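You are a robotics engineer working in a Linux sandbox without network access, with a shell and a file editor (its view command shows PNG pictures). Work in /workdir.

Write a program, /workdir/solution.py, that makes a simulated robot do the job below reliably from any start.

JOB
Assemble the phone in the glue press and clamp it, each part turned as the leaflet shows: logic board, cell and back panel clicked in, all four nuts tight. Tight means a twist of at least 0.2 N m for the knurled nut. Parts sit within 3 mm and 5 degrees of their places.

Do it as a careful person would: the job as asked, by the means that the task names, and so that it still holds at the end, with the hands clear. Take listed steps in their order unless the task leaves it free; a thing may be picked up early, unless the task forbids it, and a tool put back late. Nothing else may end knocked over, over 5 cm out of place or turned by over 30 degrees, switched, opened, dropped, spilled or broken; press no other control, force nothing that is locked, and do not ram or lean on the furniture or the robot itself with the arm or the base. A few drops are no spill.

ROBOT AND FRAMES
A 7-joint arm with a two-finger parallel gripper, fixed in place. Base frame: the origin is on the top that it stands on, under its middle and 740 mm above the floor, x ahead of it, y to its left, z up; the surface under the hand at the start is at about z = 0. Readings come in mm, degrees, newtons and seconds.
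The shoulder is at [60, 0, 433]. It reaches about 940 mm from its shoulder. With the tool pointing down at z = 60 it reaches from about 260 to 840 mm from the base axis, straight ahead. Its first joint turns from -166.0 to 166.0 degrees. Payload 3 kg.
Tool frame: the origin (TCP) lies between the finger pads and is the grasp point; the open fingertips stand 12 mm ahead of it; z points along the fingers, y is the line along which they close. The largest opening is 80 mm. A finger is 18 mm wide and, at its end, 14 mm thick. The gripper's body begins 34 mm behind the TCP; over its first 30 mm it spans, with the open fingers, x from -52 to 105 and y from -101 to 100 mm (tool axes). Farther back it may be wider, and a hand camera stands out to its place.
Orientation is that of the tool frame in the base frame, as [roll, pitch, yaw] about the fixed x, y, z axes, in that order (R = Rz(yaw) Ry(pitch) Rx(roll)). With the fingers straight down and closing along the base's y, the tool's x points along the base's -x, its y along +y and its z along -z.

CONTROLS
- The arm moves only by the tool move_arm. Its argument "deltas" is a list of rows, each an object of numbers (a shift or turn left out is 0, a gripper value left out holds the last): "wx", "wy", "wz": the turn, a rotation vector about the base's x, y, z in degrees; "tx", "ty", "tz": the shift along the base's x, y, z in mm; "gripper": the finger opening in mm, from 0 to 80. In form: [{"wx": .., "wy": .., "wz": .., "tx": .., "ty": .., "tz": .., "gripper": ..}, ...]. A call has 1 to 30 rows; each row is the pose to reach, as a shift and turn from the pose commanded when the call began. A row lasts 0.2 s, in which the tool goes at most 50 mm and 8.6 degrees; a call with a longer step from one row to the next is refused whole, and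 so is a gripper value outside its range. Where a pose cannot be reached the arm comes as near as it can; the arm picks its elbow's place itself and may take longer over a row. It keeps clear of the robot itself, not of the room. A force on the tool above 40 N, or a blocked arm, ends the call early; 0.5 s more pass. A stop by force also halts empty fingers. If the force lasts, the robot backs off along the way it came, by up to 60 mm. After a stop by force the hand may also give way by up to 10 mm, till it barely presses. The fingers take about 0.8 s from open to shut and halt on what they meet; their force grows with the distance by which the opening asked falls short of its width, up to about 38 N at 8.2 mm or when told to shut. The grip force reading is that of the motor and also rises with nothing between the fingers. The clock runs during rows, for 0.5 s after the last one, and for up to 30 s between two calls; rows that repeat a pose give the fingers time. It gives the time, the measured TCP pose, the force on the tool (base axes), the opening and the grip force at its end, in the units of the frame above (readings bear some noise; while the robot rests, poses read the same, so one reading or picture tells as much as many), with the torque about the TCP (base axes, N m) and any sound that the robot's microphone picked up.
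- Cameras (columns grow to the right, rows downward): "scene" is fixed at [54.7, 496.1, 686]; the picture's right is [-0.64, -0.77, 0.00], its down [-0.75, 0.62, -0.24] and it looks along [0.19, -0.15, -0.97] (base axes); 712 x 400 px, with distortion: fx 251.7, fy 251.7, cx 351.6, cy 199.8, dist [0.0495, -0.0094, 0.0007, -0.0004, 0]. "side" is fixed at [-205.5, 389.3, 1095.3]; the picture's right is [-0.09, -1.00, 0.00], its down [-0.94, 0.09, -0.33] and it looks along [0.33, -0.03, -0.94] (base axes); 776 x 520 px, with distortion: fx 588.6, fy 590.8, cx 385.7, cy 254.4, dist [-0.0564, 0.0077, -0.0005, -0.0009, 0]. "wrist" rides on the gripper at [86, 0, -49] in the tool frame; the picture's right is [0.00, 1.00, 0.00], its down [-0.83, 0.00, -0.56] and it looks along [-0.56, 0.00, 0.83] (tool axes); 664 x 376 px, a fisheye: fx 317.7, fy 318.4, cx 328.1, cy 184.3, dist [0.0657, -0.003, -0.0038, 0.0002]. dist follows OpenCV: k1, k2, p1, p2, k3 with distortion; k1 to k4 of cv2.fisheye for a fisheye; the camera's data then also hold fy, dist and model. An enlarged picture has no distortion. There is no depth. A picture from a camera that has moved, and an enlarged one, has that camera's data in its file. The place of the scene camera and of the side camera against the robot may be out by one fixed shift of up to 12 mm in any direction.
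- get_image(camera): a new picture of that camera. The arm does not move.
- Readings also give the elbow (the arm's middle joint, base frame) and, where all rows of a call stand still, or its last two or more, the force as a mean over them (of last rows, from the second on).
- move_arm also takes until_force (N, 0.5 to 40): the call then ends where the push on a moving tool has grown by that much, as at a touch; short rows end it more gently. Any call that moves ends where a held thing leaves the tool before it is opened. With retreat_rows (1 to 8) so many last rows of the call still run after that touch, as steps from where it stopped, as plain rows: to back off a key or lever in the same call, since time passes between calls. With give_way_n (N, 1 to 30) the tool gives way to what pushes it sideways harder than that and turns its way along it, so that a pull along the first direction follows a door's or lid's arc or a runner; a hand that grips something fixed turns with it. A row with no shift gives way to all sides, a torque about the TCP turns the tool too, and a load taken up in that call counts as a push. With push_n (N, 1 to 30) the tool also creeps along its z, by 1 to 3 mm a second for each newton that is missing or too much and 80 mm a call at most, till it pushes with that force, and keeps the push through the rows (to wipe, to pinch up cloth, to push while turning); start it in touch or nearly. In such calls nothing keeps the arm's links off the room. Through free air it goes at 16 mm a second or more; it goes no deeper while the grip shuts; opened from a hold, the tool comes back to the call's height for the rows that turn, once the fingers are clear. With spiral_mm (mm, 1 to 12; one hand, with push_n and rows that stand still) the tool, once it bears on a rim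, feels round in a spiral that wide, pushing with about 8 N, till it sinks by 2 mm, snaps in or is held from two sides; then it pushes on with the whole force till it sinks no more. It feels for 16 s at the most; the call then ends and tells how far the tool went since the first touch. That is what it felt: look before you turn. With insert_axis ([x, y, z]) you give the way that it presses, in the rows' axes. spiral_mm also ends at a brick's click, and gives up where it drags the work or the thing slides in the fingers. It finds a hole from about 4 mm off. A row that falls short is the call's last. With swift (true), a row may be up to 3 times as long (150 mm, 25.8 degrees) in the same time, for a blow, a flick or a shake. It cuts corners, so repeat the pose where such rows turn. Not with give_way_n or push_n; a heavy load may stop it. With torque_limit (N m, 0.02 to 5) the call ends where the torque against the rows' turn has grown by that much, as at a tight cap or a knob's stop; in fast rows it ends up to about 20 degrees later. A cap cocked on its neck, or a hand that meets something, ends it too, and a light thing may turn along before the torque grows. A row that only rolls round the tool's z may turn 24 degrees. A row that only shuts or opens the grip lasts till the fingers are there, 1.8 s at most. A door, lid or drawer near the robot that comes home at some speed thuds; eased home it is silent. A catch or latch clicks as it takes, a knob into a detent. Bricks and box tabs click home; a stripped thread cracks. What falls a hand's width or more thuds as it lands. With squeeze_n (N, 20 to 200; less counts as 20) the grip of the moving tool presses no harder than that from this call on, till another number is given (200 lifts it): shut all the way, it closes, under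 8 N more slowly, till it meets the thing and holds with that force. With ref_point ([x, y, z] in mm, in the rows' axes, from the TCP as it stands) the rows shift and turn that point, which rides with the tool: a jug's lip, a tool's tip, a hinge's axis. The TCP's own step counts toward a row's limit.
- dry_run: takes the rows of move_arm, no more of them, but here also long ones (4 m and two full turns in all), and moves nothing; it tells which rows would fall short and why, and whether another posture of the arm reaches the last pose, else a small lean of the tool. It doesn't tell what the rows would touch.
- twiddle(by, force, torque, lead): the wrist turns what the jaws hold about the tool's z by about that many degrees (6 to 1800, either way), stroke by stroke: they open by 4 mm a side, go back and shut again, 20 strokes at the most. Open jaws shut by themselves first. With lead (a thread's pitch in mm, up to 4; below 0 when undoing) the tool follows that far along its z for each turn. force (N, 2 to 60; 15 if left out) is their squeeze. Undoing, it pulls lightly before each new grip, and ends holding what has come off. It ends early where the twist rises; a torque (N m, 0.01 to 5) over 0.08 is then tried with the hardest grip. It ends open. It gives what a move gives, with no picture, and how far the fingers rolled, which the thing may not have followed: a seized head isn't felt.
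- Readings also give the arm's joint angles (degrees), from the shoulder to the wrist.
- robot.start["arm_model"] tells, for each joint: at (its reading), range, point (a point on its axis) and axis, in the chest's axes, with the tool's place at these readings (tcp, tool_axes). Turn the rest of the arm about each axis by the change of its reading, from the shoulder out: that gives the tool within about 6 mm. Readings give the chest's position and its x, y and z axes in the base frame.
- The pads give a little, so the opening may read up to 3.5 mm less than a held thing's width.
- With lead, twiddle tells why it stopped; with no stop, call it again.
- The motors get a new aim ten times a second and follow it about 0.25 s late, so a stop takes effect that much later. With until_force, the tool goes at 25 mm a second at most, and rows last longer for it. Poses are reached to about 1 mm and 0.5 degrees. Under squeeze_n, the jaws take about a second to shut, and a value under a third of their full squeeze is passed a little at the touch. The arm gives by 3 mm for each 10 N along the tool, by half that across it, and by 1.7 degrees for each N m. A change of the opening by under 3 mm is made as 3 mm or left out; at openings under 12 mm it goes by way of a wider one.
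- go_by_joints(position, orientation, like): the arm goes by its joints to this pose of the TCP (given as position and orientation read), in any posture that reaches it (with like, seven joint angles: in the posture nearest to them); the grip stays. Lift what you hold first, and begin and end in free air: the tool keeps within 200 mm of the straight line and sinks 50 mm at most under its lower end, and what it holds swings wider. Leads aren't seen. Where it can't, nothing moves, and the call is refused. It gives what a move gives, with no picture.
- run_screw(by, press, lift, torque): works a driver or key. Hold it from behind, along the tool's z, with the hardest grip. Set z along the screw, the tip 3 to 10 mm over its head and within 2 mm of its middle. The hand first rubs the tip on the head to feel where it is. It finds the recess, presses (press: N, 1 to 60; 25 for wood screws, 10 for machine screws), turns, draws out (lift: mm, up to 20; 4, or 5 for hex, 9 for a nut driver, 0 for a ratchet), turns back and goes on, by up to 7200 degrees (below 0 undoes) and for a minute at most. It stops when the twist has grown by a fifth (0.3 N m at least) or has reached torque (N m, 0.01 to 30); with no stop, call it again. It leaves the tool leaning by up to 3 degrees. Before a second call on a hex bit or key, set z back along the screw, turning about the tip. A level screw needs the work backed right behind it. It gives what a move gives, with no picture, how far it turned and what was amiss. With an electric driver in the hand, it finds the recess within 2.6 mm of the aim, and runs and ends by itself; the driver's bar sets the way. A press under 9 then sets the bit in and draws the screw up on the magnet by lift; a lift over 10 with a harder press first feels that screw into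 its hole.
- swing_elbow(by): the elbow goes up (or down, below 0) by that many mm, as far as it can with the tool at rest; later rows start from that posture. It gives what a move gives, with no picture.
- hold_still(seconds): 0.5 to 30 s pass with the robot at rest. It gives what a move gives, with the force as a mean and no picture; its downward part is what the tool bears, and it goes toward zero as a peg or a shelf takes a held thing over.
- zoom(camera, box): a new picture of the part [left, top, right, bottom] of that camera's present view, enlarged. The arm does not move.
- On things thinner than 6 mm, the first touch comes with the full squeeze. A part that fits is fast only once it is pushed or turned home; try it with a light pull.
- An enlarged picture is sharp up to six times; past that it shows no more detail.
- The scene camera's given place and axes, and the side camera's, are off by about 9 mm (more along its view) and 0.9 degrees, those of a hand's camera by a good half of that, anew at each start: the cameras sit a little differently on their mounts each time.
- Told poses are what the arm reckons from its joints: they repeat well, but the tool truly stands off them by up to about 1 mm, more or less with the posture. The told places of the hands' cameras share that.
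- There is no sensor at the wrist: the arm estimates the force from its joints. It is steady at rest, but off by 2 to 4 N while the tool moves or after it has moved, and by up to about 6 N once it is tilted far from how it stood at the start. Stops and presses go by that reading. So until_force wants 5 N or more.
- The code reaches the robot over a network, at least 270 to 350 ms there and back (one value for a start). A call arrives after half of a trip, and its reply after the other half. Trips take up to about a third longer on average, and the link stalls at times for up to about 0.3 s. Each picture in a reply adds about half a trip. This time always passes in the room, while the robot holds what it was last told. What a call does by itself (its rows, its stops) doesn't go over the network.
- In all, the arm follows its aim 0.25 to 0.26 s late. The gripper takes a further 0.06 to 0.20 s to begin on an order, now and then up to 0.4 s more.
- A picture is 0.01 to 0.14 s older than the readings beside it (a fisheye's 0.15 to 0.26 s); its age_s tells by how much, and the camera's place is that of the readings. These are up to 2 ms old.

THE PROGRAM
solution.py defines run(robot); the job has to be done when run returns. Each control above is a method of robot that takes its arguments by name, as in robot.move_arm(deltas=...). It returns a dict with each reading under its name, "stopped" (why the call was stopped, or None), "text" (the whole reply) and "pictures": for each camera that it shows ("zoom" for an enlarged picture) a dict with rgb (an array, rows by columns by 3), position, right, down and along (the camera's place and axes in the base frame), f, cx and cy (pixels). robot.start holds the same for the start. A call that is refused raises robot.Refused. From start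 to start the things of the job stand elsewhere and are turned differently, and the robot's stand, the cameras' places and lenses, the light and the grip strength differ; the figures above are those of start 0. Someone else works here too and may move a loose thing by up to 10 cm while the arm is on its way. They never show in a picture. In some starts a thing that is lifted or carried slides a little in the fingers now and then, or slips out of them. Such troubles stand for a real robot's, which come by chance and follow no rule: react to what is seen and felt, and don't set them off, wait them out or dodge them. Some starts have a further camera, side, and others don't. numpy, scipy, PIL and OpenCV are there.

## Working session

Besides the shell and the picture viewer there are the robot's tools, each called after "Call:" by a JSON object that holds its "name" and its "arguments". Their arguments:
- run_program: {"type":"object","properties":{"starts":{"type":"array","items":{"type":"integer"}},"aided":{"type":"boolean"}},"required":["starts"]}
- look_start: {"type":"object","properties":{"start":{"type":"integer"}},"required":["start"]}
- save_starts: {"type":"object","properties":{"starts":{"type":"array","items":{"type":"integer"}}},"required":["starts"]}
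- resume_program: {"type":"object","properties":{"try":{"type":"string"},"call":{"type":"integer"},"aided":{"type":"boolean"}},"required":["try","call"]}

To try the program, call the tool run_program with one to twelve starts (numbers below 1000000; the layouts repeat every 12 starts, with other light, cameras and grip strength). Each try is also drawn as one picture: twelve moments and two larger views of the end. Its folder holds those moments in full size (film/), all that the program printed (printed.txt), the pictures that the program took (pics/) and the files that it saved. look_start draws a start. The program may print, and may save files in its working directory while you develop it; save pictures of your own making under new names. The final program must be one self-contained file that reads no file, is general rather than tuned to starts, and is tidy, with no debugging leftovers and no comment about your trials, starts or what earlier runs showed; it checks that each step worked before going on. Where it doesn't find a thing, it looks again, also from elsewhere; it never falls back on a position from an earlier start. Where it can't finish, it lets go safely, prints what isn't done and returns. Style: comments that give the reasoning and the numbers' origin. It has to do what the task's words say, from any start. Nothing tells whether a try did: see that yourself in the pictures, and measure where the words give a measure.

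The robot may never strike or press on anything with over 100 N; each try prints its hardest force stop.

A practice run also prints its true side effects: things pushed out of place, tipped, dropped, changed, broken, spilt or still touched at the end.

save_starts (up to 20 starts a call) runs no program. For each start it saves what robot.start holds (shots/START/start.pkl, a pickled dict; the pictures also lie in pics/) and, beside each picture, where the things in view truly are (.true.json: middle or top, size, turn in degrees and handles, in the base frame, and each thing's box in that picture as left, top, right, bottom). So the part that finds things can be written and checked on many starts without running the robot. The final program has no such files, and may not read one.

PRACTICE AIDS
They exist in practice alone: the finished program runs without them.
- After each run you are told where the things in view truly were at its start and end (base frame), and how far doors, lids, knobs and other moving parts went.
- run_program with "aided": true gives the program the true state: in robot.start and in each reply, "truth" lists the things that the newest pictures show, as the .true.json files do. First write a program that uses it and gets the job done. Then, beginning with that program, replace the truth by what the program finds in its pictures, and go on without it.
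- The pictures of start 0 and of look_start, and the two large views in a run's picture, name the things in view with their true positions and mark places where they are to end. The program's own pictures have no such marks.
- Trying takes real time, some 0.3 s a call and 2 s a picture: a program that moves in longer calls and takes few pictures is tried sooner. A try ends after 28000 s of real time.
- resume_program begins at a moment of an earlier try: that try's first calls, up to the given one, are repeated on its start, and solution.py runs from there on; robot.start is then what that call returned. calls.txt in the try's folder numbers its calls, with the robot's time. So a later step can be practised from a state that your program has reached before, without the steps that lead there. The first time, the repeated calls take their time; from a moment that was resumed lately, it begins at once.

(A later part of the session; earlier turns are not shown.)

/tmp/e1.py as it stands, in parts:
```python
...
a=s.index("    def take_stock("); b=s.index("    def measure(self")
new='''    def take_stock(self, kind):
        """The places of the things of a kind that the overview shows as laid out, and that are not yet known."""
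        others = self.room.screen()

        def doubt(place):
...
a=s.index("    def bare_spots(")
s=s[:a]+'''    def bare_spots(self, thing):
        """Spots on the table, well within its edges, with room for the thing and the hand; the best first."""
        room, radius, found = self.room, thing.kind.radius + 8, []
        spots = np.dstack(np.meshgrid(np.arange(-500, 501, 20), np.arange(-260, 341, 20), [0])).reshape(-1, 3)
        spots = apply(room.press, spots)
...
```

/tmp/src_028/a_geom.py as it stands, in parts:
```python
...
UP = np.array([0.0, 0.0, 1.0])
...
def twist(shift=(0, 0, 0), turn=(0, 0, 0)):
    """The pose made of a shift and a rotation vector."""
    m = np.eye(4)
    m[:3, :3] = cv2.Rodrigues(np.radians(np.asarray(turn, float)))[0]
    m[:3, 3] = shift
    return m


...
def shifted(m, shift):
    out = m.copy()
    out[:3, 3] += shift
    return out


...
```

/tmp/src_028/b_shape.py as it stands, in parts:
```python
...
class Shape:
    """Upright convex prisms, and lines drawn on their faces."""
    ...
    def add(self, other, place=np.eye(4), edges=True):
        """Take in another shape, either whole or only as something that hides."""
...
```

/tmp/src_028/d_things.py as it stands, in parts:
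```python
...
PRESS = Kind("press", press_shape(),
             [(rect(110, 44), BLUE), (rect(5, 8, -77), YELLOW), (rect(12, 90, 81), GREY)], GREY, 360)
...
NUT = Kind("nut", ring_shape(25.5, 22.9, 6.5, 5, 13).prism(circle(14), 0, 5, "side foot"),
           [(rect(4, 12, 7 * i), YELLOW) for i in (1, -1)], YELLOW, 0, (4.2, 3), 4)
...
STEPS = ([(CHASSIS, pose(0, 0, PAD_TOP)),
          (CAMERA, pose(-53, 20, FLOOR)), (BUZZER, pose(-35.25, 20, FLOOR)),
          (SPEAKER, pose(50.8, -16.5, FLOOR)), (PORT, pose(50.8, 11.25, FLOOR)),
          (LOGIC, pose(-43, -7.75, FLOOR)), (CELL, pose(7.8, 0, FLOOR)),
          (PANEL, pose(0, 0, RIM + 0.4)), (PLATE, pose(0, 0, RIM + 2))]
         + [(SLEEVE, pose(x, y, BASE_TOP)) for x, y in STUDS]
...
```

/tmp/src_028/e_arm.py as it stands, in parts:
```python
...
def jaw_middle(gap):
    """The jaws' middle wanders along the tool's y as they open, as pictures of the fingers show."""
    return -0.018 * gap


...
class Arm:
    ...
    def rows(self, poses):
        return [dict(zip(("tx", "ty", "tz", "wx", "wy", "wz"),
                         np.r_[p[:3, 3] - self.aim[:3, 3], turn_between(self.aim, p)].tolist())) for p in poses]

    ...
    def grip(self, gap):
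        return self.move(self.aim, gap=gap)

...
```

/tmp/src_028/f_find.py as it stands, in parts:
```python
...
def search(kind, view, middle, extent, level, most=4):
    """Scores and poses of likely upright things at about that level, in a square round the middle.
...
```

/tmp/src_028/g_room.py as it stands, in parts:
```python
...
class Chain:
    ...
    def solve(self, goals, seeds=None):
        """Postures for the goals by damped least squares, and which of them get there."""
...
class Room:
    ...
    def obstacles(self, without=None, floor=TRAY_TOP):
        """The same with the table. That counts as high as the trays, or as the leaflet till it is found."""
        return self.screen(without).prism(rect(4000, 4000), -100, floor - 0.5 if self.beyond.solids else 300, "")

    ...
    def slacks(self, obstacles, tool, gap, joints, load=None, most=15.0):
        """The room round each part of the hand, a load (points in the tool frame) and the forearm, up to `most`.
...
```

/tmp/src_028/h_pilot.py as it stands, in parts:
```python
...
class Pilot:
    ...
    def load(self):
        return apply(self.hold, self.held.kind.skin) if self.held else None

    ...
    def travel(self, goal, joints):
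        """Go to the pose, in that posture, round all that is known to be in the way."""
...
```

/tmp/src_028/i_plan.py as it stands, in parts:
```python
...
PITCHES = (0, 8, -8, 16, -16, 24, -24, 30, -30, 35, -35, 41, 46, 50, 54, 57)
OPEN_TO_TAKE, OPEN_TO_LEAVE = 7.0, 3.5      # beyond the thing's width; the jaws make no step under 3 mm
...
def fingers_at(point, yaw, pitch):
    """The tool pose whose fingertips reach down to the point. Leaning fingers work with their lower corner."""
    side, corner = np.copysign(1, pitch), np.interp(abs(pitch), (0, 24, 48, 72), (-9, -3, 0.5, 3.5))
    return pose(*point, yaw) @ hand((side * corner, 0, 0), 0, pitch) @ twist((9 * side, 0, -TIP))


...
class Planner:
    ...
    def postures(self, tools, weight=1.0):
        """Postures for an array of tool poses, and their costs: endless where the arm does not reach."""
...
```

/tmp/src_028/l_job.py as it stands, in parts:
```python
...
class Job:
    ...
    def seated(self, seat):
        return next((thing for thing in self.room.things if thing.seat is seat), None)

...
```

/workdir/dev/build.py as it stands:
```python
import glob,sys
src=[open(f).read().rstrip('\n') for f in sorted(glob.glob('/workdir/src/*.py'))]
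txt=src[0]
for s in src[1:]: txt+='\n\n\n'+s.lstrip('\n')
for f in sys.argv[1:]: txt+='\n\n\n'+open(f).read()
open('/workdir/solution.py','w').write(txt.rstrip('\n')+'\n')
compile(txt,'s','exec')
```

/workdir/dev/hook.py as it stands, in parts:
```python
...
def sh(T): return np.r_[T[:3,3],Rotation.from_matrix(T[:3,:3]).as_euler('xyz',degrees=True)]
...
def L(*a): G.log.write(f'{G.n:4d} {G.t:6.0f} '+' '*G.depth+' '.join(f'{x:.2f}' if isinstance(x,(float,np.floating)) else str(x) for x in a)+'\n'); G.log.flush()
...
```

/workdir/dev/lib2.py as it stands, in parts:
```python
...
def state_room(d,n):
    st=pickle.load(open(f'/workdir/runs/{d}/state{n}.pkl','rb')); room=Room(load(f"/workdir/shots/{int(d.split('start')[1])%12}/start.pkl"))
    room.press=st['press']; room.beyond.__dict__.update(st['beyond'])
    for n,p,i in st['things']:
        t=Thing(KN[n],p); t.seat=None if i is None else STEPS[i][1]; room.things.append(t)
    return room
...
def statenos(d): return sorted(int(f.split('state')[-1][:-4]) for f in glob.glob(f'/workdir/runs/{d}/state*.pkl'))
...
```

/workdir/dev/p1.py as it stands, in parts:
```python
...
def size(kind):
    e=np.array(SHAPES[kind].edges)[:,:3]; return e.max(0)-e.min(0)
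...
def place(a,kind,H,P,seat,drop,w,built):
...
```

```bash
cd /workdir; grep -v REFUSED runs/028_start44/log.txt | sed -n '2,22p' | cut -c1-190; echo ...; grep -n "way_to_turn" runs/028_start44/log.txt | head -5; grep REFUSED runs/028_start44/log.txt | cut -c1-200; awk '$1>=610 && $1<=690' runs/028_start44/log.txt | cut -c1-170
```

```text
  36     61 survey -> [17, 19, 21, 23, 26, 28, 30, 32, 34, 36] [('back', 345, 276, 15, -81, 0), ('chas', 371, 118, 15, -81, 0), ('pres', 240, -304, 16, -95, 0), ('cell', 207, 279, 14, -81, 0
  36     61 == start real 348 cpu 56
  36     61 take chassis
  36     61  way_to_take -> NONE w 0  [7s]
  36     61  way_to_take -> cost 0.5 lean 0 drop 0.0 q [ 20  38   0 156   0 -14 -79] w 58.00 [  0.  -1.  15. 180.   0.   0.] 
  40     98  measure -> True [40] [370.56 117.86  16.07  -0.05   0.11 -80.75] sup[0.65, 0.99, 0.99]/4 sure 0.97  
  42    100  measure -> True [40, 42] [370.61 118.06  16.18  -0.01  -0.   -80.71] sup[0.68, 0.99, 0.98]/4 sure 0.97  
  45    107  settle -> False [0.11 0.01 0.32] [0.05 0.3  0.02] 
  47    111  grasp -> gap 56.80 58.00 39.20 
  47    111 put
  47    111  way_to_put -> NONE 
  47    111 set_aside
  47    111  way_to_put -> cost 0.0 lean 0 drop 0.0 q [ 21  38   0 156   0 -14 -79] 
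  47    111  way_to_take -> NONE w 0  [6s]
  47    111  way_to_put -> cost 0.0 lean 0 drop 0.0 q [  28   46    0  127    0    7 -120] 
  47    111  way_to_take -> NONE w 0  
  47    111  way_to_put -> cost 0.0 lean 0 drop 0.0 q [  28   46    0  127   -1    7 -164] 
  47    111  way_to_take -> cost 12.2 lean 16 drop 0.0 q [ 26  52   0 105   5  39   8] w 58.00 [ 54.   1.  17. 180. -16. 180.] 
  50    135  . move_arm  along as the tool got  [504.8 232.9  15.6] [-1.4 -0.2  0.4] gap 57.00
  51    136  . move_arm  along as the tool got  [504.4 232.7  15.6] [-1.1 -0.3  0.7] gap 57.00
  51    136  release [ 0. -0. -0. -0.  0.  0.]
...
432: 726   1322  way_to_turn -> cost 5.0 lean 24 drop 0.0 q [-10  26  -4 161 -96  22  16] 23 
445: 826   1571  way_to_turn -> cost 7.9 lean 30 drop 0.0 q [-42  26  -3 164 -68  24  18] 13 
459: 982   1878  way_to_turn -> NONE 0 
462: 985   1882  way_to_turn -> NONE 0 
465: 988   1886  way_to_turn -> NONE 0 
 673   1238  !REFUSED go_by_joints it found no way there; nothing [-35.7, 11.6, -9.8, 161.4, -55.1, 14.7, -87.0] [  17.   27.  -30.  158. -133.  -21.  -39.] [229.  16. 126.]
 674   1240  !REFUSED go_by_joints it found no way there; nothing [-28.8, 5.2, -12.2, 170.5, -85.2, 8.2, -68.3] [  17.   27.  -30.  158. -133.  -21.  -39.] [229.  16. 126.]
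 674   1240  !REFUSED go_by_joints it found no way there; nothing [-28.8, 5.2, -12.2, 170.5, -85.2, 8.2, -68.3] [  12.   10.  -36.  166. -139.  -10.  -21.] [241. -23. 156.]
 674   1240  !REFUSED go_by_joints it found no way there; nothing [-28.8, 5.2, -12.2, 170.5, -85.2, 8.2, -68.3] [   8.   13.  -27.  165. -144.  -14.  -23.] [222.   3. 157.]
 674   1240  !REFUSED go_by_joints it found no way there; nothing [-28.8, 5.2, -12.2, 170.5, -85.2, 8.2, -68.3] [  32.   11.  -62.  168. -128.   -7.  -26.] [246. -59. 156.]
 674   1240  !REFUSED go_by_joints it found no way there; nothing [-28.8, 5.2, -12.2, 170.5, -85.2, 8.2, -68.3] [  24.   21.  -34.  158. -146.  -25.  -24.] [229.  16. 161.]
 674   1240  !REFUSED go_by_joints it found no way there; nothing [-28.8, 5.2, -12.2, 170.5, -85.2, 8.2, -68.3] [  25.   18.  -34.  157. -150.  -27.  -19.] [229.  16. 171.]
 674   1240  !REFUSED go_by_joints it found no way there; nothing [-28.8, 5.2, -12.2, 170.5, -85.2, 8.2, -68.3] [   6.    5.  -26.  166. -150.  -10.   -6.] [246. -16. 171.]
 674   1240  !REFUSED go_by_joints it found no way there; nothing [-28.8, 5.2, -12.2, 170.5, -85.2, 8.2, -68.3] [  14.   13.  -29.  159. -144.  -20.  -18.] [264.  12. 171.]
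 674   1240  !REFUSED go_by_joints it found no way there; nothing [-28.8, 5.2, -12.2, 170.5, -85.2, 8.2, -68.3] [  42.    9.  -65.  165. -150.   -9.    3.] [251. -55. 171.]
 610   1111 inspect -> [610] [-1.12 -0.46  1.11  0.01  0.41 -5.48] sup[0.75]/1 sure 0.74 
 610   1111 == done nut in its place real 1590 cpu 183
 610   1111 way_to_take -> cost 4.7 lean 15 drop 0.0 q [ -67   56    1   96   12   42 -156] w 25.65 [ -0.  -0.  23. 180.  16. -10.] 
 610   1111 way_to_take -> cost 4.5 lean 16 drop 0.0 q [ -48   58    0   91    1   47 -178] w 25.65 [  0.  -1.  23. 180.  16.  40.] 
 610   1111 way_to_take -> cost 3.8 lean 16 drop 0.0 q [ -75   39    0  136    8   21 -172] w 25.65 [ -0.  -0.  23. 180.  16.   0.] 
 610   1111 take nut
 610   1111  way_to_take -> cost 3.8 lean 16 drop 0.0 q [ -75   39    0  136    8   21 -172] w 25.65 [ -0.  -0.  23. 180.  16.   0.] 
 613   1119  measure -> True [613] [ 166.08 -396.74    9.99    0.01    0.16  -90.3 ] sup[0.78, 0.76, 0.78]/21 sure 0.78  
 615   1122  measure -> True [613, 615] [ 166.39 -396.9     9.79    0.03   -0.08  -90.3 ] sup[0.8, 0.8, 0.82]/21 sure 0.81  
 620   1131  settle -> False [0.28 0.02 0.2 ] [-0.12  0.03  0.  ] 
 622   1135  grasp -> gap 24.00 25.65 38.50 
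 622   1135 put
 622   1135  way_to_put -> cost 3.0 lean 16 drop 0.0 q [ -52   25   -6  165  -96   11 -141] 
 626   1140  measure_hold -> True [626] [-3.93 -0.22  0.31  0.24  0.06  0.  ] sup[0.21, 0.6]/2 sure 0.00
 626   1140  way_to_put -> cost 2.2 lean 16 drop 0.0 q [ -51   25   -6  165  -95   11 -141] 
 628   1142  measure_hold -> True [628] [ 0.33  0.31 -0.38 -0.05 -0.11  0.  ] sup[0.6, 0.61]/2 sure 0.00
 629   1142  measure_press -> True [624, 629] [231.35 -99.89   0.36 -90.26] sup[0.77]/1 sure 0.00 
 639   1156  settle -> False [-0.32 -0.01 -0.24] [ 0.12  0.07 -0.01] 
 640   1158  . move_arm  along as the tool got  [ 187.3 -138.    75.3] [-0.5 -1.   2.7] gap 23.80
 641   1159  . move_arm  along as the tool got  [ 187.3 -138.    75.3] [-1.7 -0.9  8. ] gap 23.80
 641   1159  release [ 0.07 -0.05  0.36  0.12  0.08 90.09]
 644   1162 inspect -> [644] [ 0.08  1.46  0.76 -0.63  0.09  0.03] sup[0.77]/1 sure 0.76 
 644   1162 == done nut in its place real 1659 cpu 189
 644   1162 way_to_take -> cost 8.9 lean 15 drop 0.0 q [ -67   55    1   96   12   42 -156] w 25.65 [ -0.  -0.  24. 180.  16. -10.] [4s]
 644   1162 way_to_take -> cost 8.7 lean 16 drop 0.0 q [ -48   58    0   91    1   47 -178] w 25.65 [  0.  -1.  24. 180.  16.  40.] 
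 644   1162 take nut
 644   1162  way_to_take -> cost 8.7 lean 16 drop 0.0 q [ -48   58    0   91    1   47 -178] w 25.65 [  0.  -1.  24. 180.  16.  40.] 
 647   1176  measure -> True [647] [ 470.65 -453.96    1.51   -0.08    0.18  -91.25] sup[0.8, 0.81, 0.8]/21 sure 0.81  
 649   1179  measure -> True [647, 649] [ 470.9  -454.09    1.73    0.01    0.07  -91.25] sup[0.79, 0.8, 0.79]/21 sure 0.80  
 652   1187  settle -> False [ 0.08 -0.36  0.05] [ 0.11 -0.21 -0.14] 
 654   1191  grasp -> gap 23.80 25.65 39.20 
 654   1191 put
 654   1191  way_to_put -> NONE 
 654   1191 set_aside
 654   1191  way_to_put -> cost 1.7 lean 16 drop 0.0 q [ -48   58    0   90    1   48 -178] 
 654   1191  way_to_take -> cost 8.6 lean 16 drop 0.0 q [ -48   58    0   90    1   48 -178] w 25.65 [  0.  -1.  24. 180.  16.  40.] 
 657   1200  . move_arm  along as the tool got  [ 471.  -454.9   25.4] [-0.6  0.9  1.9] gap 24.00
 658   1202  . move_arm  along as the tool got  [ 471.4 -455.3   25.4] [-0.8  1.2  1.9] gap 24.00
 658   1202  release [-0. -0.  0. -0.  0.  0.]
 662   1208 way_to_take -> cost 8.9 lean 15 drop 0.0 q [ -67   55    1   96   12   42 -156] w 25.65 [ -0.  -0.  24. 180.  16. -10.] [4s]
 662   1208 way_to_take -> cost 8.6 lean 16 drop 0.0 q [ -51   56    1   95   18   40 -144] w 25.65 [ -0.  -0.  24. 180.  16. -10.] 
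 662   1208 take nut
 662   1208  way_to_take -> cost 8.6 lean 16 drop 0.0 q [ -51   56    1   95   18   40 -144] w 25.65 [ -0.  -0.  24. 180.  16. -10.] 
 665   1218  measure -> True [665] [ 469.76 -454.42    1.49    0.09    0.    -91.25] sup[0.74, 0.7, 0.72]/21 sure 0.74  
 667   1223  measure -> True [665, 667] [ 469.93 -454.61    1.35    0.12    0.08  -91.25] sup[0.74, 0.72, 0.81]/21 sure 0.74  
 670   1230  settle -> False [ 0.3   0.42 -0.27] [ 0.12  0.08 -0.05] 
 672   1234  grasp -> gap 23.80 25.65 38.60 
 672   1234 put
 672   1234  way_to_put -> cost 6.3 lean 16 drop 0.0 q [ -23   32  -19  162 -117   -5  -84] 
 673   1238  !REFUSED go_by_joints it found no way there; nothing [-35.7, 11.6, -9.8, 161.4, -55.1, 14.7, -87.0] [  17.   27.  -30.  158. -133.  -21.  -39.] [229.  16. 12
 674   1240  !REFUSED go_by_joints it found no way there; nothing [-28.8, 5.2, -12.2, 170.5, -85.2, 8.2, -68.3] [  17.   27.  -30.  158. -133.  -21.  -39.] [229.  16. 126
 674   1240  !REFUSED go_by_joints it found no way there; nothing [-28.8, 5.2, -12.2, 170.5, -85.2, 8.2, -68.3] [  12.   10.  -36.  166. -139.  -10.  -21.] [241. -23. 156
 674   1240  !REFUSED go_by_joints it found no way there; nothing [-28.8, 5.2, -12.2, 170.5, -85.2, 8.2, -68.3] [   8.   13.  -27.  165. -144.  -14.  -23.] [222.   3. 157
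 674   1240  !REFUSED go_by_joints it found no way there; nothing [-28.8, 5.2, -12.2, 170.5, -85.2, 8.2, -68.3] [  32.   11.  -62.  168. -128.   -7.  -26.] [246. -59. 156
 674   1240  !REFUSED go_by_joints it found no way there; nothing [-28.8, 5.2, -12.2, 170.5, -85.2, 8.2, -68.3] [  24.   21.  -34.  158. -146.  -25.  -24.] [229.  16. 161
 674   1240  !REFUSED go_by_joints it found no way there; nothing [-28.8, 5.2, -12.2, 170.5, -85.2, 8.2, -68.3] [  25.   18.  -34.  157. -150.  -27.  -19.] [229.  16. 171
 674   1240  !REFUSED go_by_joints it found no way there; nothing [-28.8, 5.2, -12.2, 170.5, -85.2, 8.2, -68.3] [   6.    5.  -26.  166. -150.  -10.   -6.] [246. -16. 171
 674   1240  !REFUSED go_by_joints it found no way there; nothing [-28.8, 5.2, -12.2, 170.5, -85.2, 8.2, -68.3] [  14.   13.  -29.  159. -144.  -20.  -18.] [264.  12. 171
 674   1240  !REFUSED go_by_joints it found no way there; nothing [-28.8, 5.2, -12.2, 170.5, -85.2, 8.2, -68.3] [  42.    9.  -65.  165. -150.   -9.    3.] [251. -55. 171
 679   1250  measure_hold -> True [679] [-1.46  0.16  0.31  0.44 -0.89 -0.  ] sup[0.47, 0.63]/2 sure 0.00
 680   1250  measure_press -> True [676, 680] [231.57 -99.87   0.92 -90.2 ] sup[0.93]/1 sure 0.00 
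 690   1265  settle -> False [-0.46 -0.64 -0.05] [-0.06  0.03  0.08] 
```

```bash
cd /workdir; awk '$1>=690 && $1<=830' runs/028_start44/log.txt | grep -v "torque\|grew" | cut -c1-170 | head -40; cat > dev/t18.py <<'EOF'
exec(open('/workdir/dev/lib2.py').read())
d='028_start44'; n=statenos(d); print(n[-6:])
room=state_room(d,n[-1]); pl=Planner(room); print(sh(room.press),room.chain.low,room.chain.high)
nut=[t for t in room.things if t.seat is STEPS[-2][1]][0]
obst=room.obstacles(); gap=NUT.size[0]+OPEN_TO_TAKE; point=nut.place[:3,3]+UP; print(point)
for pitch in PITCHES:
    tools=np.array([fingers_at(point,-7.5*k,pitch) for k in range(48)])@twist((0,-jaw_middle(NUT.size[0]),0))
    J,c=pl.postures(tools,2)
    s=''
    for t,q,cc in zip(tools,J,c):
        if not np.isfinite(cc): s+='.'; continue
        sl=list(room.slacks(obst,t,gap,q,most=9)); k=int(np.argmin(sl))
        s+=str(int(min(sl))) if min(sl)>=2 else 'fphlcA'[k]
    print('%4d'%pitch,s)
EOF
OMP_NUM_THREADS=1 python3 dev/t18.py
```

```text
 690   1265  settle -> False [-0.46 -0.64 -0.05] [-0.06  0.03  0.08] 
 691   1267  . move_arm  along as the tool got  [185.4 -62.   75.8] [-1.9  0.6  2. ] gap 23.80
 692   1268  . move_arm  along as the tool got  [185.4 -62.   75.8] [-2.3  1.   1.8] gap 23.80
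 692   1268  release [ 0.03 -0.25 -0.35  0.03 -0.   80.05]
 695   1271 inspect -> [695] [ 0.49  0.7   0.38 -0.61  0.35 -3.67] sup[0.72]/1 sure 0.71 
 695   1271 == done nut in its place real 1809 cpu 220
 695   1271 take nut
 695   1271  way_to_take -> cost 3.1 lean 7 drop 0.0 q [-65  54   0 102   8  30  28] w 25.65 [ -0.   0.  22. 180.  -8. 170.] 
 699   1281  measure -> True [699] [ 317.56 -542.47    1.5     0.02    0.    -90.68] sup[0.8, 0.79, 0.79]/21 sure 0.80  
 701   1285  measure -> True [699, 701] [ 317.64 -542.52    1.8     0.13   -0.07  -90.68] sup[0.78, 0.76, 0.73]/21 sure 0.77  
 704   1294  settle -> False [0.01 0.34 0.36] [-0.06 -0.05  0.05] 
 706   1298  grasp -> gap 24.20 25.65 39.10 
 706   1298 put
 706   1298  way_to_put -> cost 1.9 lean 8 drop 0.0 q [-31  25   0 168   0  -5  -2] 
 710   1303  measure_hold -> True [710] [-1.32  1.02  0.42 -0.13 -0.88  0.  ] sup[0.74]/1 sure 0.00
 711   1303  measure_press -> True [708, 711] [231.   -99.64   0.57 -90.31] sup[0.98]/1 sure 0.00 
 721   1316  settle -> False [-0.59 -0.11 -0.43] [ 0.21 -0.16  0.21] 
 722   1318  . move_arm  along as the tool got  [ 278.2 -138.3   75.1] [-1.8  1.3  2.3] gap 24.20
 723   1320  . move_arm  along as the tool got  [ 278.2 -138.3   75.1] [-1.1  0.6 -0.1] gap 24.20
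 723   1320  release [-0.57 -0.33  0.97  0.26 -0.08 70.21]
 726   1322 inspect -> [726] [-0.35 -0.96  1.16  0.07  0.21 -1.21] sup[0.74]/1 sure 0.74 
 726   1322 == done nut in its place real 1879 cpu 229
 726   1322 tighten
 726   1322  way_to_turn -> cost 5.0 lean 24 drop 0.0 q [-10  26  -4 161 -96  22  16] 23 
 783   1486  . move_arm s now the measured one  [277.3 -62.4  67.5] [0.  1.9 1.1] gap 24.20 tq [0.07, 0.1, 0.16] 38.80
 787   1495  . move_arm s now the measured one  [277.5 -62.1  67.7] [-3.3 -2.4  1.2] gap 24.30 tq [0.11, 0.15, 0.44] 38.20
 799   1528  . move_arm s now the measured one  [278.  -61.7  67. ] [0.9 0.2 1.2] gap 24.60 tq [0.28, 0.12, 0.24] 38.50
 803   1533  . move_arm s now the measured one  [277.9 -61.5  67.4] [-0.5  0.6 -0.2] gap 24.20 tq [0.25, 0.03, 0.41] 38.80
 807   1541  . move_arm s now the measured one  [277.9 -62.4  67.6] [-0.4 -2.   0.6] gap 24.20 tq [-0.03, 0.17, 0.34] 39.00
 811   1547  . move_arm s now the measured one  [278.2 -60.8  67.2] [ 0.5 -2.4 -0.4] gap 24.20 tq [0.36, 0.12, 0.38] 38.70
 815   1555  . move_arm s now the measured one  [277.5 -62.2  67.4] [-1.4 -1.2  2.5] gap 24.20 tq [0.24, -0.11, 0.18] 39.20
 819   1561  . move_arm s now the measured one  [278.2 -61.3  67.6] [ 1.4  0.3 -1.4] gap 24.20 tq [0.13, 0.03, 0.14] 38.50
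 823   1566  . move_arm s now the measured one  [277.  -63.7  67.7] [-1.3  0.2  2.4] gap 24.00 tq [0.15, 0.02, -0.06] 38.70
 826   1571 tighten -> 2804.83 
 826   1571 == done nut tight real 2242 cpu 230
 826   1571 tighten
 826   1571  way_to_turn -> cost 7.9 lean 30 drop 0.0 q [-42  26  -3 164 -68  24  18] 13 
[610, 644, 695, 726, 826, 982]
[231.   -99.64   0.57   0.     0.   -90.31] [-164.  -99. -164.    6. -164.  -33. -209.] [164.  99. 164. 174. 164. 179. 119.]
[184.21 -61.39  53.27]
   0 ................................................
   8 ................................................
  -8 ................................................
  16 ..........hhhhhhhhhhhhcccccccccccchhhhhhhhhhhh..
 -16 llAA.........hhhhhhhhh......................hhpl
  24 ........AAhhhhhhhhhhhpccccccccccccphhhhhhhhhhhAA
 -24 AAAA....AAAhhhhhhhhh.......................hhppA
  30 AA....AAAAhhhhhhhhhhhpcccccccccccpphhhhhhhhhhhAA
 -30 ccc2cccpppphhhhhhhh......................hhhhpcc
  35 AAA..AAAAAhhhhhhhhhhppccccccccccpppphhhhhhhhhhAA
 -35 cccccccppppphh..hhh......................hhhppcc
  41 AAAAAAAAAAhhhhhhhhhhppcccccccccpppphpphhhhhhhhAA
  46 AAAAAAAAAAhhhhhhhhhhpll2222llppppphphpphhhhhhhAA
  50 AAAAAAAAAAhhhhhhhhhppllllllllppppppppppphhhhhhAA
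  54 AAA.AAAAAhhhhhhhhhhplllllllllpplphphppppphhhhhhA
  57 AAAAAAAAAAhhhhhphhhplllllllllpplppppppppphhhhhAA
```

```bash
cd /workdir; awk '$1>=528 && $1<=578' runs/028_start41/log.txt | cut -c1-260 | grep -v "measure"
```

```text
 528    949  settle -> False [-0.18  0.07 -0.21] [-0.12 -0.12  0.  ] 
 529    955  . move_arm  along as the tool got  [439.1 179.1  39.9] [0.4 0.3 0.2] gap 13.90
 530    956  . move_arm  along as the tool got  [439.3 179.2  39.9] [ 0.8  0.1 -0.1] gap 13.90
 530    956  release [  0.15   0.67   0.59   0.11   0.12 -50.  ]
 533    960 inspect -> [533] [ 0.64 -0.82  0.83 -4.09 -0.94  3.52] sup[0.78]/1 sure 0.76 
 533    960 == done sleeve in its place real 1371 cpu 156
 533    960 take sleeve
 533    960  way_to_take -> cost 18.4 lean 54 drop 0.0 q [ 14  42   1 156  18  37  -7] w 15.09 [ -3.   2.  31. 180. -54. -40.] 
 539    971  ! move_arm  ["out of reach, approached as far as the arm can: row 1 (row 1: the arm would meet the robot's body; short by 11"] [166.7  48.3  96.4] [ 0.5 -0.1  0.1] gap 22.00
 540    972  ! move_arm  ["out of reach, approached as far as the arm can: row 1 (row 1: the arm would meet the robot's body; short by 3."] [166.5  48.3  95.2] [-0.6 -0.2 -0.4] gap 22.00
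 541    974  ! move_arm  ["out of reach, approached as far as the arm can: row 3 (row 3: the arm would meet the robot's body; short by 4."] [166.5  48.3  95.3] [-0.6 -0.2 -0.4] gap 22.00
 542    975  ! grasp raised Trouble('the fingers met something beside it')
 542    975 ! take raised Trouble('the fingers met something beside it')
 544    977 take sleeve
 544    977  way_to_take -> cost 21.5 lean 54 drop 0.0 q [ 14  41   1 156  17  37  -6] w 15.09 [ -3.   2.  31. 180. -54. -40.] 
 550    987  ! move_arm  ["out of reach, approached as far as the arm can: row 1 (row 1: the arm would meet the robot's body; short by 7."] [167.9  48.2  93.5] [1.1 0.5 0. ] gap 22.00
 551    988  ! move_arm  ["out of reach, approached as far as the arm can: row 1 (row 1: the arm would meet the robot's body; short by 3."] [167.9  48.1  92.8] [ 0.2 -0.1 -0.2] gap 22.00
 552    990  ! move_arm  ["out of reach, approached as far as the arm can: row 3 (row 3: the arm would meet the robot's body; short by 4."] [167.9  48.1  92.9] [ 0.1 -0.1 -0.3] gap 22.00
 553    991  ! grasp raised Trouble('the fingers met something beside it')
 553    991 ! take raised Trouble('the fingers met something beside it')
 555    993 take sleeve
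 555    993  way_to_take -> cost 25.8 lean 54 drop 0.0 q [ 14  41   1 156  17  37  -6] w 15.09 [ -3.   2.  31. 180. -54. -40.] 
 561   1001  ! move_arm  ["out of reach, approached as far as the arm can: row 1 (row 1: the arm would meet the robot's body; short by 9."] [167.6  48.5  94.8] [ 0.4 -0.9 -0.7] gap 22.00
 562   1002  ! move_arm  ["out of reach, approached as far as the arm can: row 2 (row 2: the arm would meet the robot's body; short by 6."] [167.6  48.3  93.9] [-1.7 -1.5  0.6] gap 22.00
 563   1003  ! move_arm  ["out of reach, approached as far as the arm can: row 2 (row 2: the arm would meet the robot's body; short by 3."] [167.6  48.3  93.9] [-1.7 -1.5  0.6] gap 22.00
 564   1004  ! grasp raised Trouble('the fingers met something beside it')
 564   1004 ! take raised Trouble('the fingers met something beside it')
 566   1007 take sleeve
 566   1007  way_to_take -> cost 29.9 lean 57 drop 0.0 q [ 14  43   1 154  16  40  -5] w 15.09 [  -3.    2.   31. -180.  -57.  -40.] 
 574   1019  settle -> False [-0.45 -0.01  0.17] [-0.13  0.02 -0.07] 
 576   1023  grasp -> gap 13.90 15.09 32.10 
 576   1023 put
 576   1023  way_to_put -> cost 9.9 lean 57 drop 0.0 q [ -2  52   1 109  20  75   9] 
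```

```bash
cd /workdir; ls runs/028_start44/ runs/028_start44/film | head -60 | tr '\n' ' '; python3 - <<'EOF'
import cv2,glob,numpy as np
f=sorted(glob.glob('/workdir/runs/028_start44/film/*'))
im=[cv2.imread(x) for x in f]; print([i.shape for i in im][:3])
EOF
```

```text
runs/028_start44/: calls.txt film film.png log.txt pics printed.txt solution.py state118.pkl state145.pkl state182.pkl state210.pkl state244.pkl state275.pkl state316.pkl state357.pkl state36.pkl state394.pkl state418.pkl state445.pkl state484.pkl state516.pkl state548.pkl state578.pkl state610.pkl state644.pkl state695.pkl state726.pkl state826.pkl state982.pkl views  runs/028_start44/film: 00_0s.png 01_55s.png 02_128s.png 03_205s.png 04_320s.png 05_494s.png 06_684s.png 07_936s.png 08_1153s.png 09_1421s.png 10_1660s.png 11_1944s.png [(400, 640, 3), (400, 640, 3), (400, 640, 3)]
```

```bash
cd /workdir; python3 - <<'EOF'
import cv2,glob,numpy as np
f=sorted(glob.glob('/workdir/runs/028_start44/film/*'))
im=[cv2.imread(x) for x in f]
cv2.imwrite('v/a.png',np.vstack([np.hstack(im[7:9]),np.hstack(im[10:12])]))
EOF
```

```text
(no output)
```

View /workdir/v/a.png

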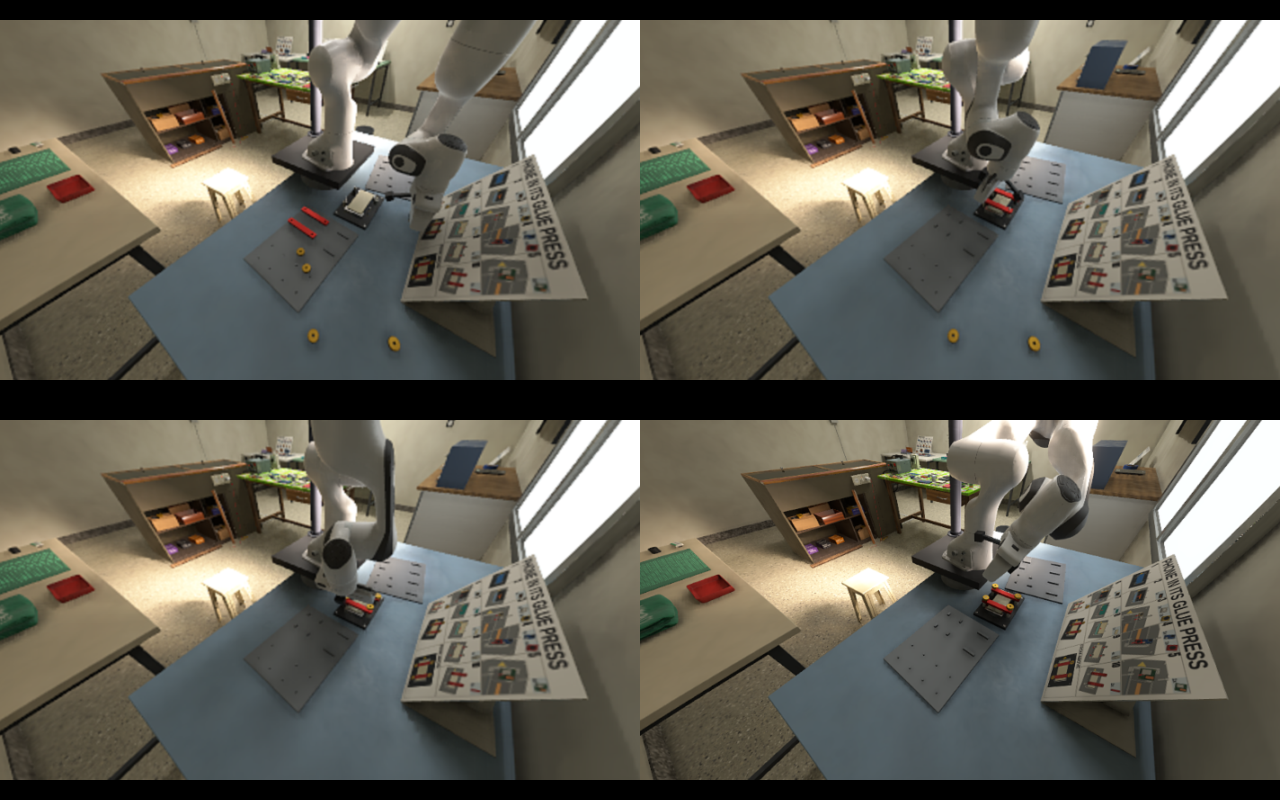

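```bash
cd /workdir; sed -n '980,986p' runs/028_start44/calls.txt | cut -c1-150; cat > dev/x1.py <<'EOF'
def work3(j):
    room,pl,arm=j.room,j.hands.planner,j.arm
    nut=j.seated(STEPS[-2][1]); gap=NUT.size[0]+OPEN_TO_TAKE; point=nut.place[:3,3]+UP; arm.grip(gap); out={}
    for yaw0,p0,pitches,ks in ((0,-26,range(-12,-38,-2),range(-10,11)),(180,40,range(16,58,4),range(14,35))):
        t=shifted(fingers_at(point,yaw0,p0),(60,0,70)); q=room.chain.solve([t])[0][0]; L('travel',j.pilot.travel(t,q),q,arm.joints)
        for pitch in pitches:
            for k in ks:
                t=fingers_at(point,-7.5*k,pitch)@twist((0,-jaw_middle(NUT.size[0]),0))
                if not room.chain.solve([t])[1][0]: continue
                r=arm.robot.r.dry_run(deltas=arm.rows([shifted(t,(30,0,20)),t])); out[pitch,k]=r['text']
    pickle.dump(out,open('dry.pkl','wb'))
Job.work=work3
EOF
echo "028_start44 982" > dev/resume.txt; python3 dev/build.py dev/hook.py dev/x1.py; grep -n "982" runs/028_start44/calls.txt | head -3; wc -l runs/028_start44/calls.txt; tail -62 runs/028_start44/calls.txt | head -12 | cut -c1-140
```

```text
980 1875.3 s move_arm
981 1876.5 s move_arm
982 1878.1 s move_arm
983 1879.6 s move_arm
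984 1880.8 s move_arm
985 1882.0 s move_arm
986 1883.7 s move_arm
525:525 982.3 s move_arm
982:982 1878.1 s move_arm
1031 runs/028_start44/calls.txt
970 1861.8 s move_arm
971 1863.2 s move_arm
972 1864.6 s move_arm
973 1865.8 s move_arm
974 1867.3 s move_arm
975 1868.7 s move_arm
976 1870.1 s move_arm
977 1871.2 s move_arm
978 1872.6 s move_arm
979 1874.0 s move_arm
980 1875.3 s move_arm
981 1876.5 s move_arm
```

Call:
{"name": "resume_program", "arguments": {"try": "runs/028_start44", "call": 982, "aided": true}}

```text
start 44: the program ran to its end; ended at 1945 s after 391 calls; force stops 1, the hardest at 50 N; side effects: none; picture: runs/029_start44/film.png
truly, at the start (base frame, mm): phone chassis middle [371.0, 118.0, 20.0], turned -80.0 degrees; rear camera middle [216.0, 133.0, 18.0], turned -80.0 degrees; buzzer motor middle [226.0, 73.0, 18.0], turned -80.0 degrees; ringer speaker middle [271.0, 142.0, 18.0], turned -80.0 degrees; port board middle [285.0, 83.0, 18.0], turned -80.0 degrees; pressure plate middle [241.0, -304.0, 21.0], turned -95.0 degrees; clamp bar middle [122.0, -254.0, 21.0], turned -95.0 degrees; clamp bar middle [116.0, -323.0, 21.0], turned -95.0 degrees; stop sleeve middle [404.0, -514.0, 12.0], turned -70.0 degrees; stop sleeve middle [412.0, -65.0, 12.0], turned -33.0 degrees; stop sleeve middle [497.0, -519.0, 12.0], turned 47.0 degrees; stop sleeve middle [239.0, -388.0, 20.0], turned -140.0 degrees; logic board middle [210.0, 202.0, 18.0], turned -80.0 degrees; pouch cell middle [207.0, 278.0, 18.0], turned -80.0 degrees; back panel middle [344.0, 276.0, 17.0], turned -80.0 degrees; knurled nut middle [318.0, -543.0, 7.0], turned 177.0 degrees
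truly, at the end (base frame, mm): phone chassis middle [231.0, -100.0, 19.0], turned -90.0 degrees; rear camera middle [250.0, -47.0, 20.0], turned -90.0 degrees; buzzer motor middle [250.0, -65.0, 20.0], turned -90.0 degrees; ringer speaker middle [215.0, -150.0, 20.0], turned -90.0 degrees; port board middle [242.0, -151.0, 20.0], turned -91.0 degrees; pressure plate middle [231.0, -101.0, 30.0], turned -90.0 degrees; clamp bar middle [231.0, -61.0, 40.0], turned -90.0 degrees; clamp bar middle [230.0, -138.0, 40.0], turned -90.0 degrees; stop sleeve middle [184.0, -62.0, 24.0], turned -1.0 degrees; stop sleeve middle [279.0, -138.0, 24.0], turned -46.0 degrees; stop sleeve middle [279.0, -62.0, 24.0], turned 75.0 degrees; stop sleeve middle [184.0, -139.0, 24.0], turned -91.0 degrees; logic board middle [223.0, -57.0, 20.0], turned -90.0 degrees; pouch cell middle [231.0, -107.0, 20.0], turned -90.0 degrees; back panel middle [231.0, -100.0, 24.0], turned -90.0 degrees; knurled nut middle [278.0, -138.0, 58.0], turned -106.0 degrees
```

```bash
cd /workdir; cut -c1-260 runs/029_start44/log.txt | head -20; python3 - <<'EOF'
import pickle,re,collections
o=pickle.load(open('/workdir/runs/029_start44/dry.pkl','rb'))
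c=collections.Counter(re.sub(r'[-\d.]+','#',t) for t in o.values())
for t,n in c.most_common(6): print(n,t[:420])
EOF
```

```text
 984   1824 !REFUSED go_by_joints it found no way there; nothing [-100.0, 29.3, 43.8, 172.9, -140.9, 39.8, -59.9] [ -88.  -18.   59.  172. -155.   -7.  -14.] [ 214. -106.  196.]
 986   1830 travel True [ -40.05    5.68   21.36  172.    -20.73   29.74 -177.85] [ -38.9    4.4   20.5  173.2  -19.7   29.  -178.6]
 987   1879 travel True [-12.62  10.81  -0.45 163.86 -11.73  45.19  -1.81] [-14.5  10.9   1.4 163.7 -12.2  45.4  -1.3]
155 would fall short: row # (row #: the arm would meet the robot's body; short by # mm and # degrees; no clear posture reaches the last pose from here; it does with the tool turned by [#, #, #] degrees about the base axes)
123 every row is in reach
46 would fall short: row #, # (row #: the arm would meet the robot's body; short by # mm and # degrees; no clear posture reaches the last pose from here; it does with the tool turned by [#, #, #] degrees about the base axes)
37 would fall short: row #, # (row #: the arm would meet the robot's body; short by # mm and # degrees; no clear posture reaches the last pose from here)
12 would fall short: row #, # (row #: the arm would meet the robot's body; short by # mm and # degrees; another posture of the arm reaches the last pose)
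11 would fall short: row # (row #: the arm would meet the robot's body; short by # mm and # degrees; another posture of the arm reaches the last pose)
```

```bash
cd /workdir; cat > dev/t18.py <<'EOF'
exec(open('/workdir/dev/lib2.py').read())
o=pickle.load(open('/workdir/runs/029_start44/dry.pkl','rb'))
d='028_start44'; n=statenos(d)
room=state_room(d,n[-1]); pl=Planner(room)
nut=[t for t in room.things if t.seat is STEPS[-2][1]][0]
gap=NUT.size[0]+OPEN_TO_TAKE; point=nut.place[:3,3]+UP
rest=Shape().add(PRESS.shape,room.press,False)
for t in room.things: rest.add(t.kind.solid,t.place,False)
for pitches,ks in ((range(-12,-38,-2),range(-10,11)),(range(16,58,4),range(14,35))):
  for pitch in pitches:
    a=b=c=''
    for k in ks:
        if (pitch,k) not in o: a+=' ';b+=' ';c+=' '; continue
        x=o[pitch,k]; a+='Y' if 'every row' in x else 'a' if 'another posture' in x else '-'
        t=fingers_at(point,-7.5*k,pitch)@twist((0,-jaw_middle(NUT.size[0]),0)); q=room.chain.solve([t])[0][0]
        def ch(ob):
            sl=list(room.slacks(ob,t,gap,q,most=9)); return str(int(min(sl))) if min(sl)>=0 else 'fphlcA'[int(np.argmin(sl))]
        b+=ch(room.stand); c+=ch(rest)
    print('%4d'%pitch,a,'|',b,'|',c)
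EOF
OMP_NUM_THREADS=1 python3 dev/t18.py
```

```text
 -12                       |                       |                      
 -14       -               |       h               |       3              
 -16       --aaaaaa        |       hhpll0AA        |       23332333       
 -18       --aaaaaa        |       hhpll25A        |       33333333       
 -20      ---YYYaaa        |      hhhpl00AA        |      333333333       
 -22      --YYYaaaa      - |      hhhplAAAA      A |      333333333      3
 -24      --YYaaaaY    --- |      hhppAAAAA    AAA |      323332333    233
 -26     ---YYYYYYY  ----- |     hhhpAAAAAA  AAAAA |     3323211123  11233
 -28    ----YYYYYYYY------ |    hhhhpp0014520ppppp |    333230ccc02ccc0233
 -30    ----YYYYYYYYY----- |    hhhhp05445630ppppp |    33323ccccc2cccc233
 -32    ---YYYYYYYYYY----- |    hhhhp24499641pppph |    33323ccccc2cccc232
 -34    ---YYYYYYYYYY----- |    hhhpp48999741ppppp |    33333ccccc2cccc33c
 -36    ---YYYYYYYYYY----- |    hhhpp69999941ppppp |    33333ccccc1cccc220
  16 --------------------- | hhhhhhhhcccccccccccch | 333333333333333333333
  20 -------Y------------- | hhhhhhhhcccccccccccch | 333333333333333333333
  24 -------Y------------- | hhhhhhhpccccccccccccp | 333333333333333333333
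  28 -------Y------------- | hhhhhhhpccccccccccccp | 332333233323332333233
  32 ------YY------------- | hhhhhhhpcccccccccccph | 332333233323332333233
  36 ------YYY------------ | hhhhhhppccccccccccppp | 332333233323332333233
  40 ------YYYYY--YYY----- | hhhhhhpp0ccccccccpphp | 332333223323322232222
  44 ------YYYYYYYYYY----- | hhhhhhp042346663ppppp | 332333l1232321l23llll
  48 ------YYYYYYYYYY----- | hhhhhpp499999982pppph | 300023ll00000ll00llll
  52 -----YYYYYYYYYYYY---- | hhhhhpp7999999930pppp | 3hpp23lllllllllppllll
  56 -----YYYYYYYYYYYY---- | hphhhpp9999999941pppp | 3ppph2lllllllllppllll
```

```bash
cd /workdir; awk '$1>=724 && $1<=750' runs/028_start39/log.txt | sed 's/the force on the tool passed.*measured one/F40/; s/ (the readings.*the comma[a-z ]*//' | cut -c1-200; grep "way_to_turn" runs/028_start39/log.txt | head -2; awk '$1>=895 && $1<=910' runs/028_start47/log.txt | sed 's/ (the readings.*the comma[a-z ]*//'| cut -c1-200; awk '$1>=160 && $1<=176' runs/028_start36/log.txt | sed 's/ (the readings.*the comma[a-z ]*//'| cut -c1-200; python3 - <<'EOF'
import pickle,glob
f=sorted(glob.glob('/workdir/runs/028_start39/views/*.pkl'),key=lambda x:int(x.split('/')[-1][:-4]))[-1]
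print([t for t in pickle.load(open(f,'rb'))['truth'] if 'nut' in t['name']])
EOF
```

```text
 734   1404  ! move_arm stopped in row 1: F40  [387.7 126.2  65.1] [-1.1  1.2 -1.8] gap 24.70
 742   1426  ! move_arm stopped in row 1: F40  [387.1 126.1  64.8] [-1.7  0.8 -1.5] gap 24.30
 747   1440  . move_arm s now the measured one  [387.  125.3  65.1] [0.2 0.7 0.9] gap 24.30 tq [0.1, 0.01, -0.05] 29.90
 621   1098  way_to_turn -> cost 2.0 lean 0 drop 0.0 q [  14   35    0  139    0    6 -144] 23 
 690   1278  way_to_turn -> cost 2.0 lean 0 drop 0.0 q [  21   31    0  157    0   -8 -174] 23 
 902   1782  ! move_arm stopped in row 1: the force on the tool passed its limit at 40 N[387.  126.7  64.4] [ 1.2  2.7 -0.4] gap 24.80
 907   1796  . move_arm s now the measured one  [386.4 125.5  64.7] [4.2 1.6 1.6] gap 24.20 tq [0.02, 0.14, -0.06] 36.40
 165    317  settle -> False [0.55 0.69 0.19] [ 0.04 -0.15 -0.09] 
 165    317  release [-0.7   0.58 11.91  0.15  0.04 -0.09]
 168    320 inspect -> [168] [ 0.88  1.29 -1.12  1.07 -0.37  0.03] sup[0.87]/1 sure 0.83 
 168    320 way_to_touch -> cost 1.5 lean 0 drop 0.0 q [  66   37    0  149    0   -6 -114] [ 44.8 -16.5  37.  180.    0.   90. ] 
 172    334 ! move_arm stopped in row 13: the force on the tool passed its limit at 40 N[215.7 356.6  34.8] [-2.2  0.4  2.8] gap 0.00
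 173    335 ! move_arm stopped in row 4: the force on the tool passed its limit at 40 N[216.1 357.   34.8] [-0.8  1.1  1.6] gap 0.00
 173    335 touch -> 21.87 
 174    337 stands_proud -> False 
 174    337 == done speaker in its place real 607 cpu 78
 174    337 take port board
 174    337  way_to_take -> cost 5.3 lean 1 drop 0.0 q [ 80  54   0 102   2  24  64] w 17.10 [ -0.   0.  12. 180.   0. -90.] [6s]
[{'name': 'knurled nut', 'centre': [440.0, 180.0, 58.0], 'size': [26.0, 26.0, 13.0], 'yaw': -38.0, 'tilt': 0, 'foot_top_z': [51.0, 64.0]}]
```

```bash
cd /workdir; cat > dev/tq.py <<'EOF'
import sys,glob,re
for d in sorted(glob.glob(f'/workdir/runs/{sys.argv[1]}*')):
    N=[]; cur=None
    for l in open(d+'/log.txt'):
        b=l[12:].strip()
        if b=='tighten': cur=[]; N.append(cur)
        m=re.search(r'tq \[(.*)\] (\S+)',l)
        if m and cur is not None: cur.append(eval(m[1])[2])
    print(d[-7:],' | '.join(f'{len(a)}+{len(b)} '+','.join('%d'%(100*x) for x in sorted(a+b)[::-1][:3]) for a,b in zip(N[:4],N[4:8]+[[]]*4)))
EOF
python3 dev/tq.py 028; awk '$1>=690 && $1<=790' runs/028_start39/log.txt | sed 's/the force on the tool passed.*measured one/F40/' | cut -c1-150
```

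```text
start36 3+3 -3,-17,-21 | 4+3 -6,-15,-20 | 3+3 -9,-18,-24 | 3+3 -12,-31,-31
start37 3+3 9,7,3 | 3+4 -2,-3,-4 | 4+3 6,4,1 | 3+3 11,2,-4
start38 3+7 17,14,11 | 3+5 18,12,7 | 3+3 1,-4,-8 | 3+4 9,4,-4
start39 3+3 6,2,1 | 7+4 19,11,11 | 3+6 10,9,4 | 3+3 6,5,-2
start40 13+3 39,31,28 | 5+3 39,31,28 | 4+3 24,23,2 | 6+5 30,23,20
start41 7+3 27,23,23 | 3+3 32,24,12 | 4+3 27,23,16 | 8+3 41,33,30
start42 6+4 27,26,24 | 6+6 26,25,19 | 5+3 25,24,15 | 5+4 25,24,16
start43 3+8 8,5,3 | 6+3 8,7,4 | 9+4 25,14,9 | 3+3 0,-13,-14
start44 9+0 44,41,38 | 10+0 56,46,41 | 0+0  | 0+0 
start45 3+4 27,19,16 | 6+4 19,10,9 | 3+3 12,11,5 | 3+3 20,15,11
start46 5+3 21,9,8 | 4+3 18,8,6 | 4+6 15,11,6 | 3+3 20,4,3
start47 4+3 15,14,12 | 5+3 21,6,-2 | 4+3 8,8,4 | 4+3 16,11,10
 690   1278 tighten -> 2192.61 
 690   1278 == done nut tight real 1860 cpu 177
 690   1278 tighten
 690   1278  way_to_turn -> cost 2.0 lean 0 drop 0.0 q [  21   31    0  157    0   -8 -174] 23 
 734   1404  ! move_arm stopped in row 1: F40  [387.7 126.2  65.1] [-1.1  1.2 -1.8] gap 24.70
 742   1426  ! move_arm stopped in row 1: F40  [387.1 126.1  64.8] [-1.7  0.8 -1.5] gap 24.30
 747   1440  . move_arm s now the measured one  [387.  125.3  65.1] [0.2 0.7 0.9] gap 24.30 tq [0.1, 0.01, -0.05] 29.90
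 751   1449  . move_arm s now the measured one  [387.6 124.4  64.8] [ 1.3  0.6 -1.6] gap 24.50 tq [-0.08, -0.05, 0.11] 30.10
 759   1474  . move_arm s now the measured one  [386.  125.5  64.5] [-0.4  3.5 -0.9] gap 24.50 tq [-0.16, 0.01, 0.05] 29.90
 763   1484  . move_arm s now the measured one  [386.5 123.8  64.6] [-0.6 -1.1  0. ] gap 24.50 tq [-0.09, -0.08, -0.02] 29.90
 767   1494  . move_arm s now the measured one  [386.3 125.3  64.4] [-2.4 -1.3  1.6] gap 24.50 tq [0.27, -0.04, 0.19] 29.90
 771   1500  . move_arm s now the measured one  [386.2 125.9  64.3] [-0.7 -0.4 -0.7] gap 24.70 tq [0.23, -0.24, -0.1] 30.20
 775   1507  . move_arm s now the measured one  [387.4 125.5  65.2] [0.  1.6 3.4] gap 24.50 tq [-0.31, 0.17, -0.06] 30.50
 778   1512 tighten -> 2797.41 
 778   1512 == done nut tight real 2172 cpu 178
 778   1512 tighten
 778   1512  way_to_turn -> cost 2.0 lean 0 drop 0.0 q [ 25  33   0 146   0   1 -95] 23 
```

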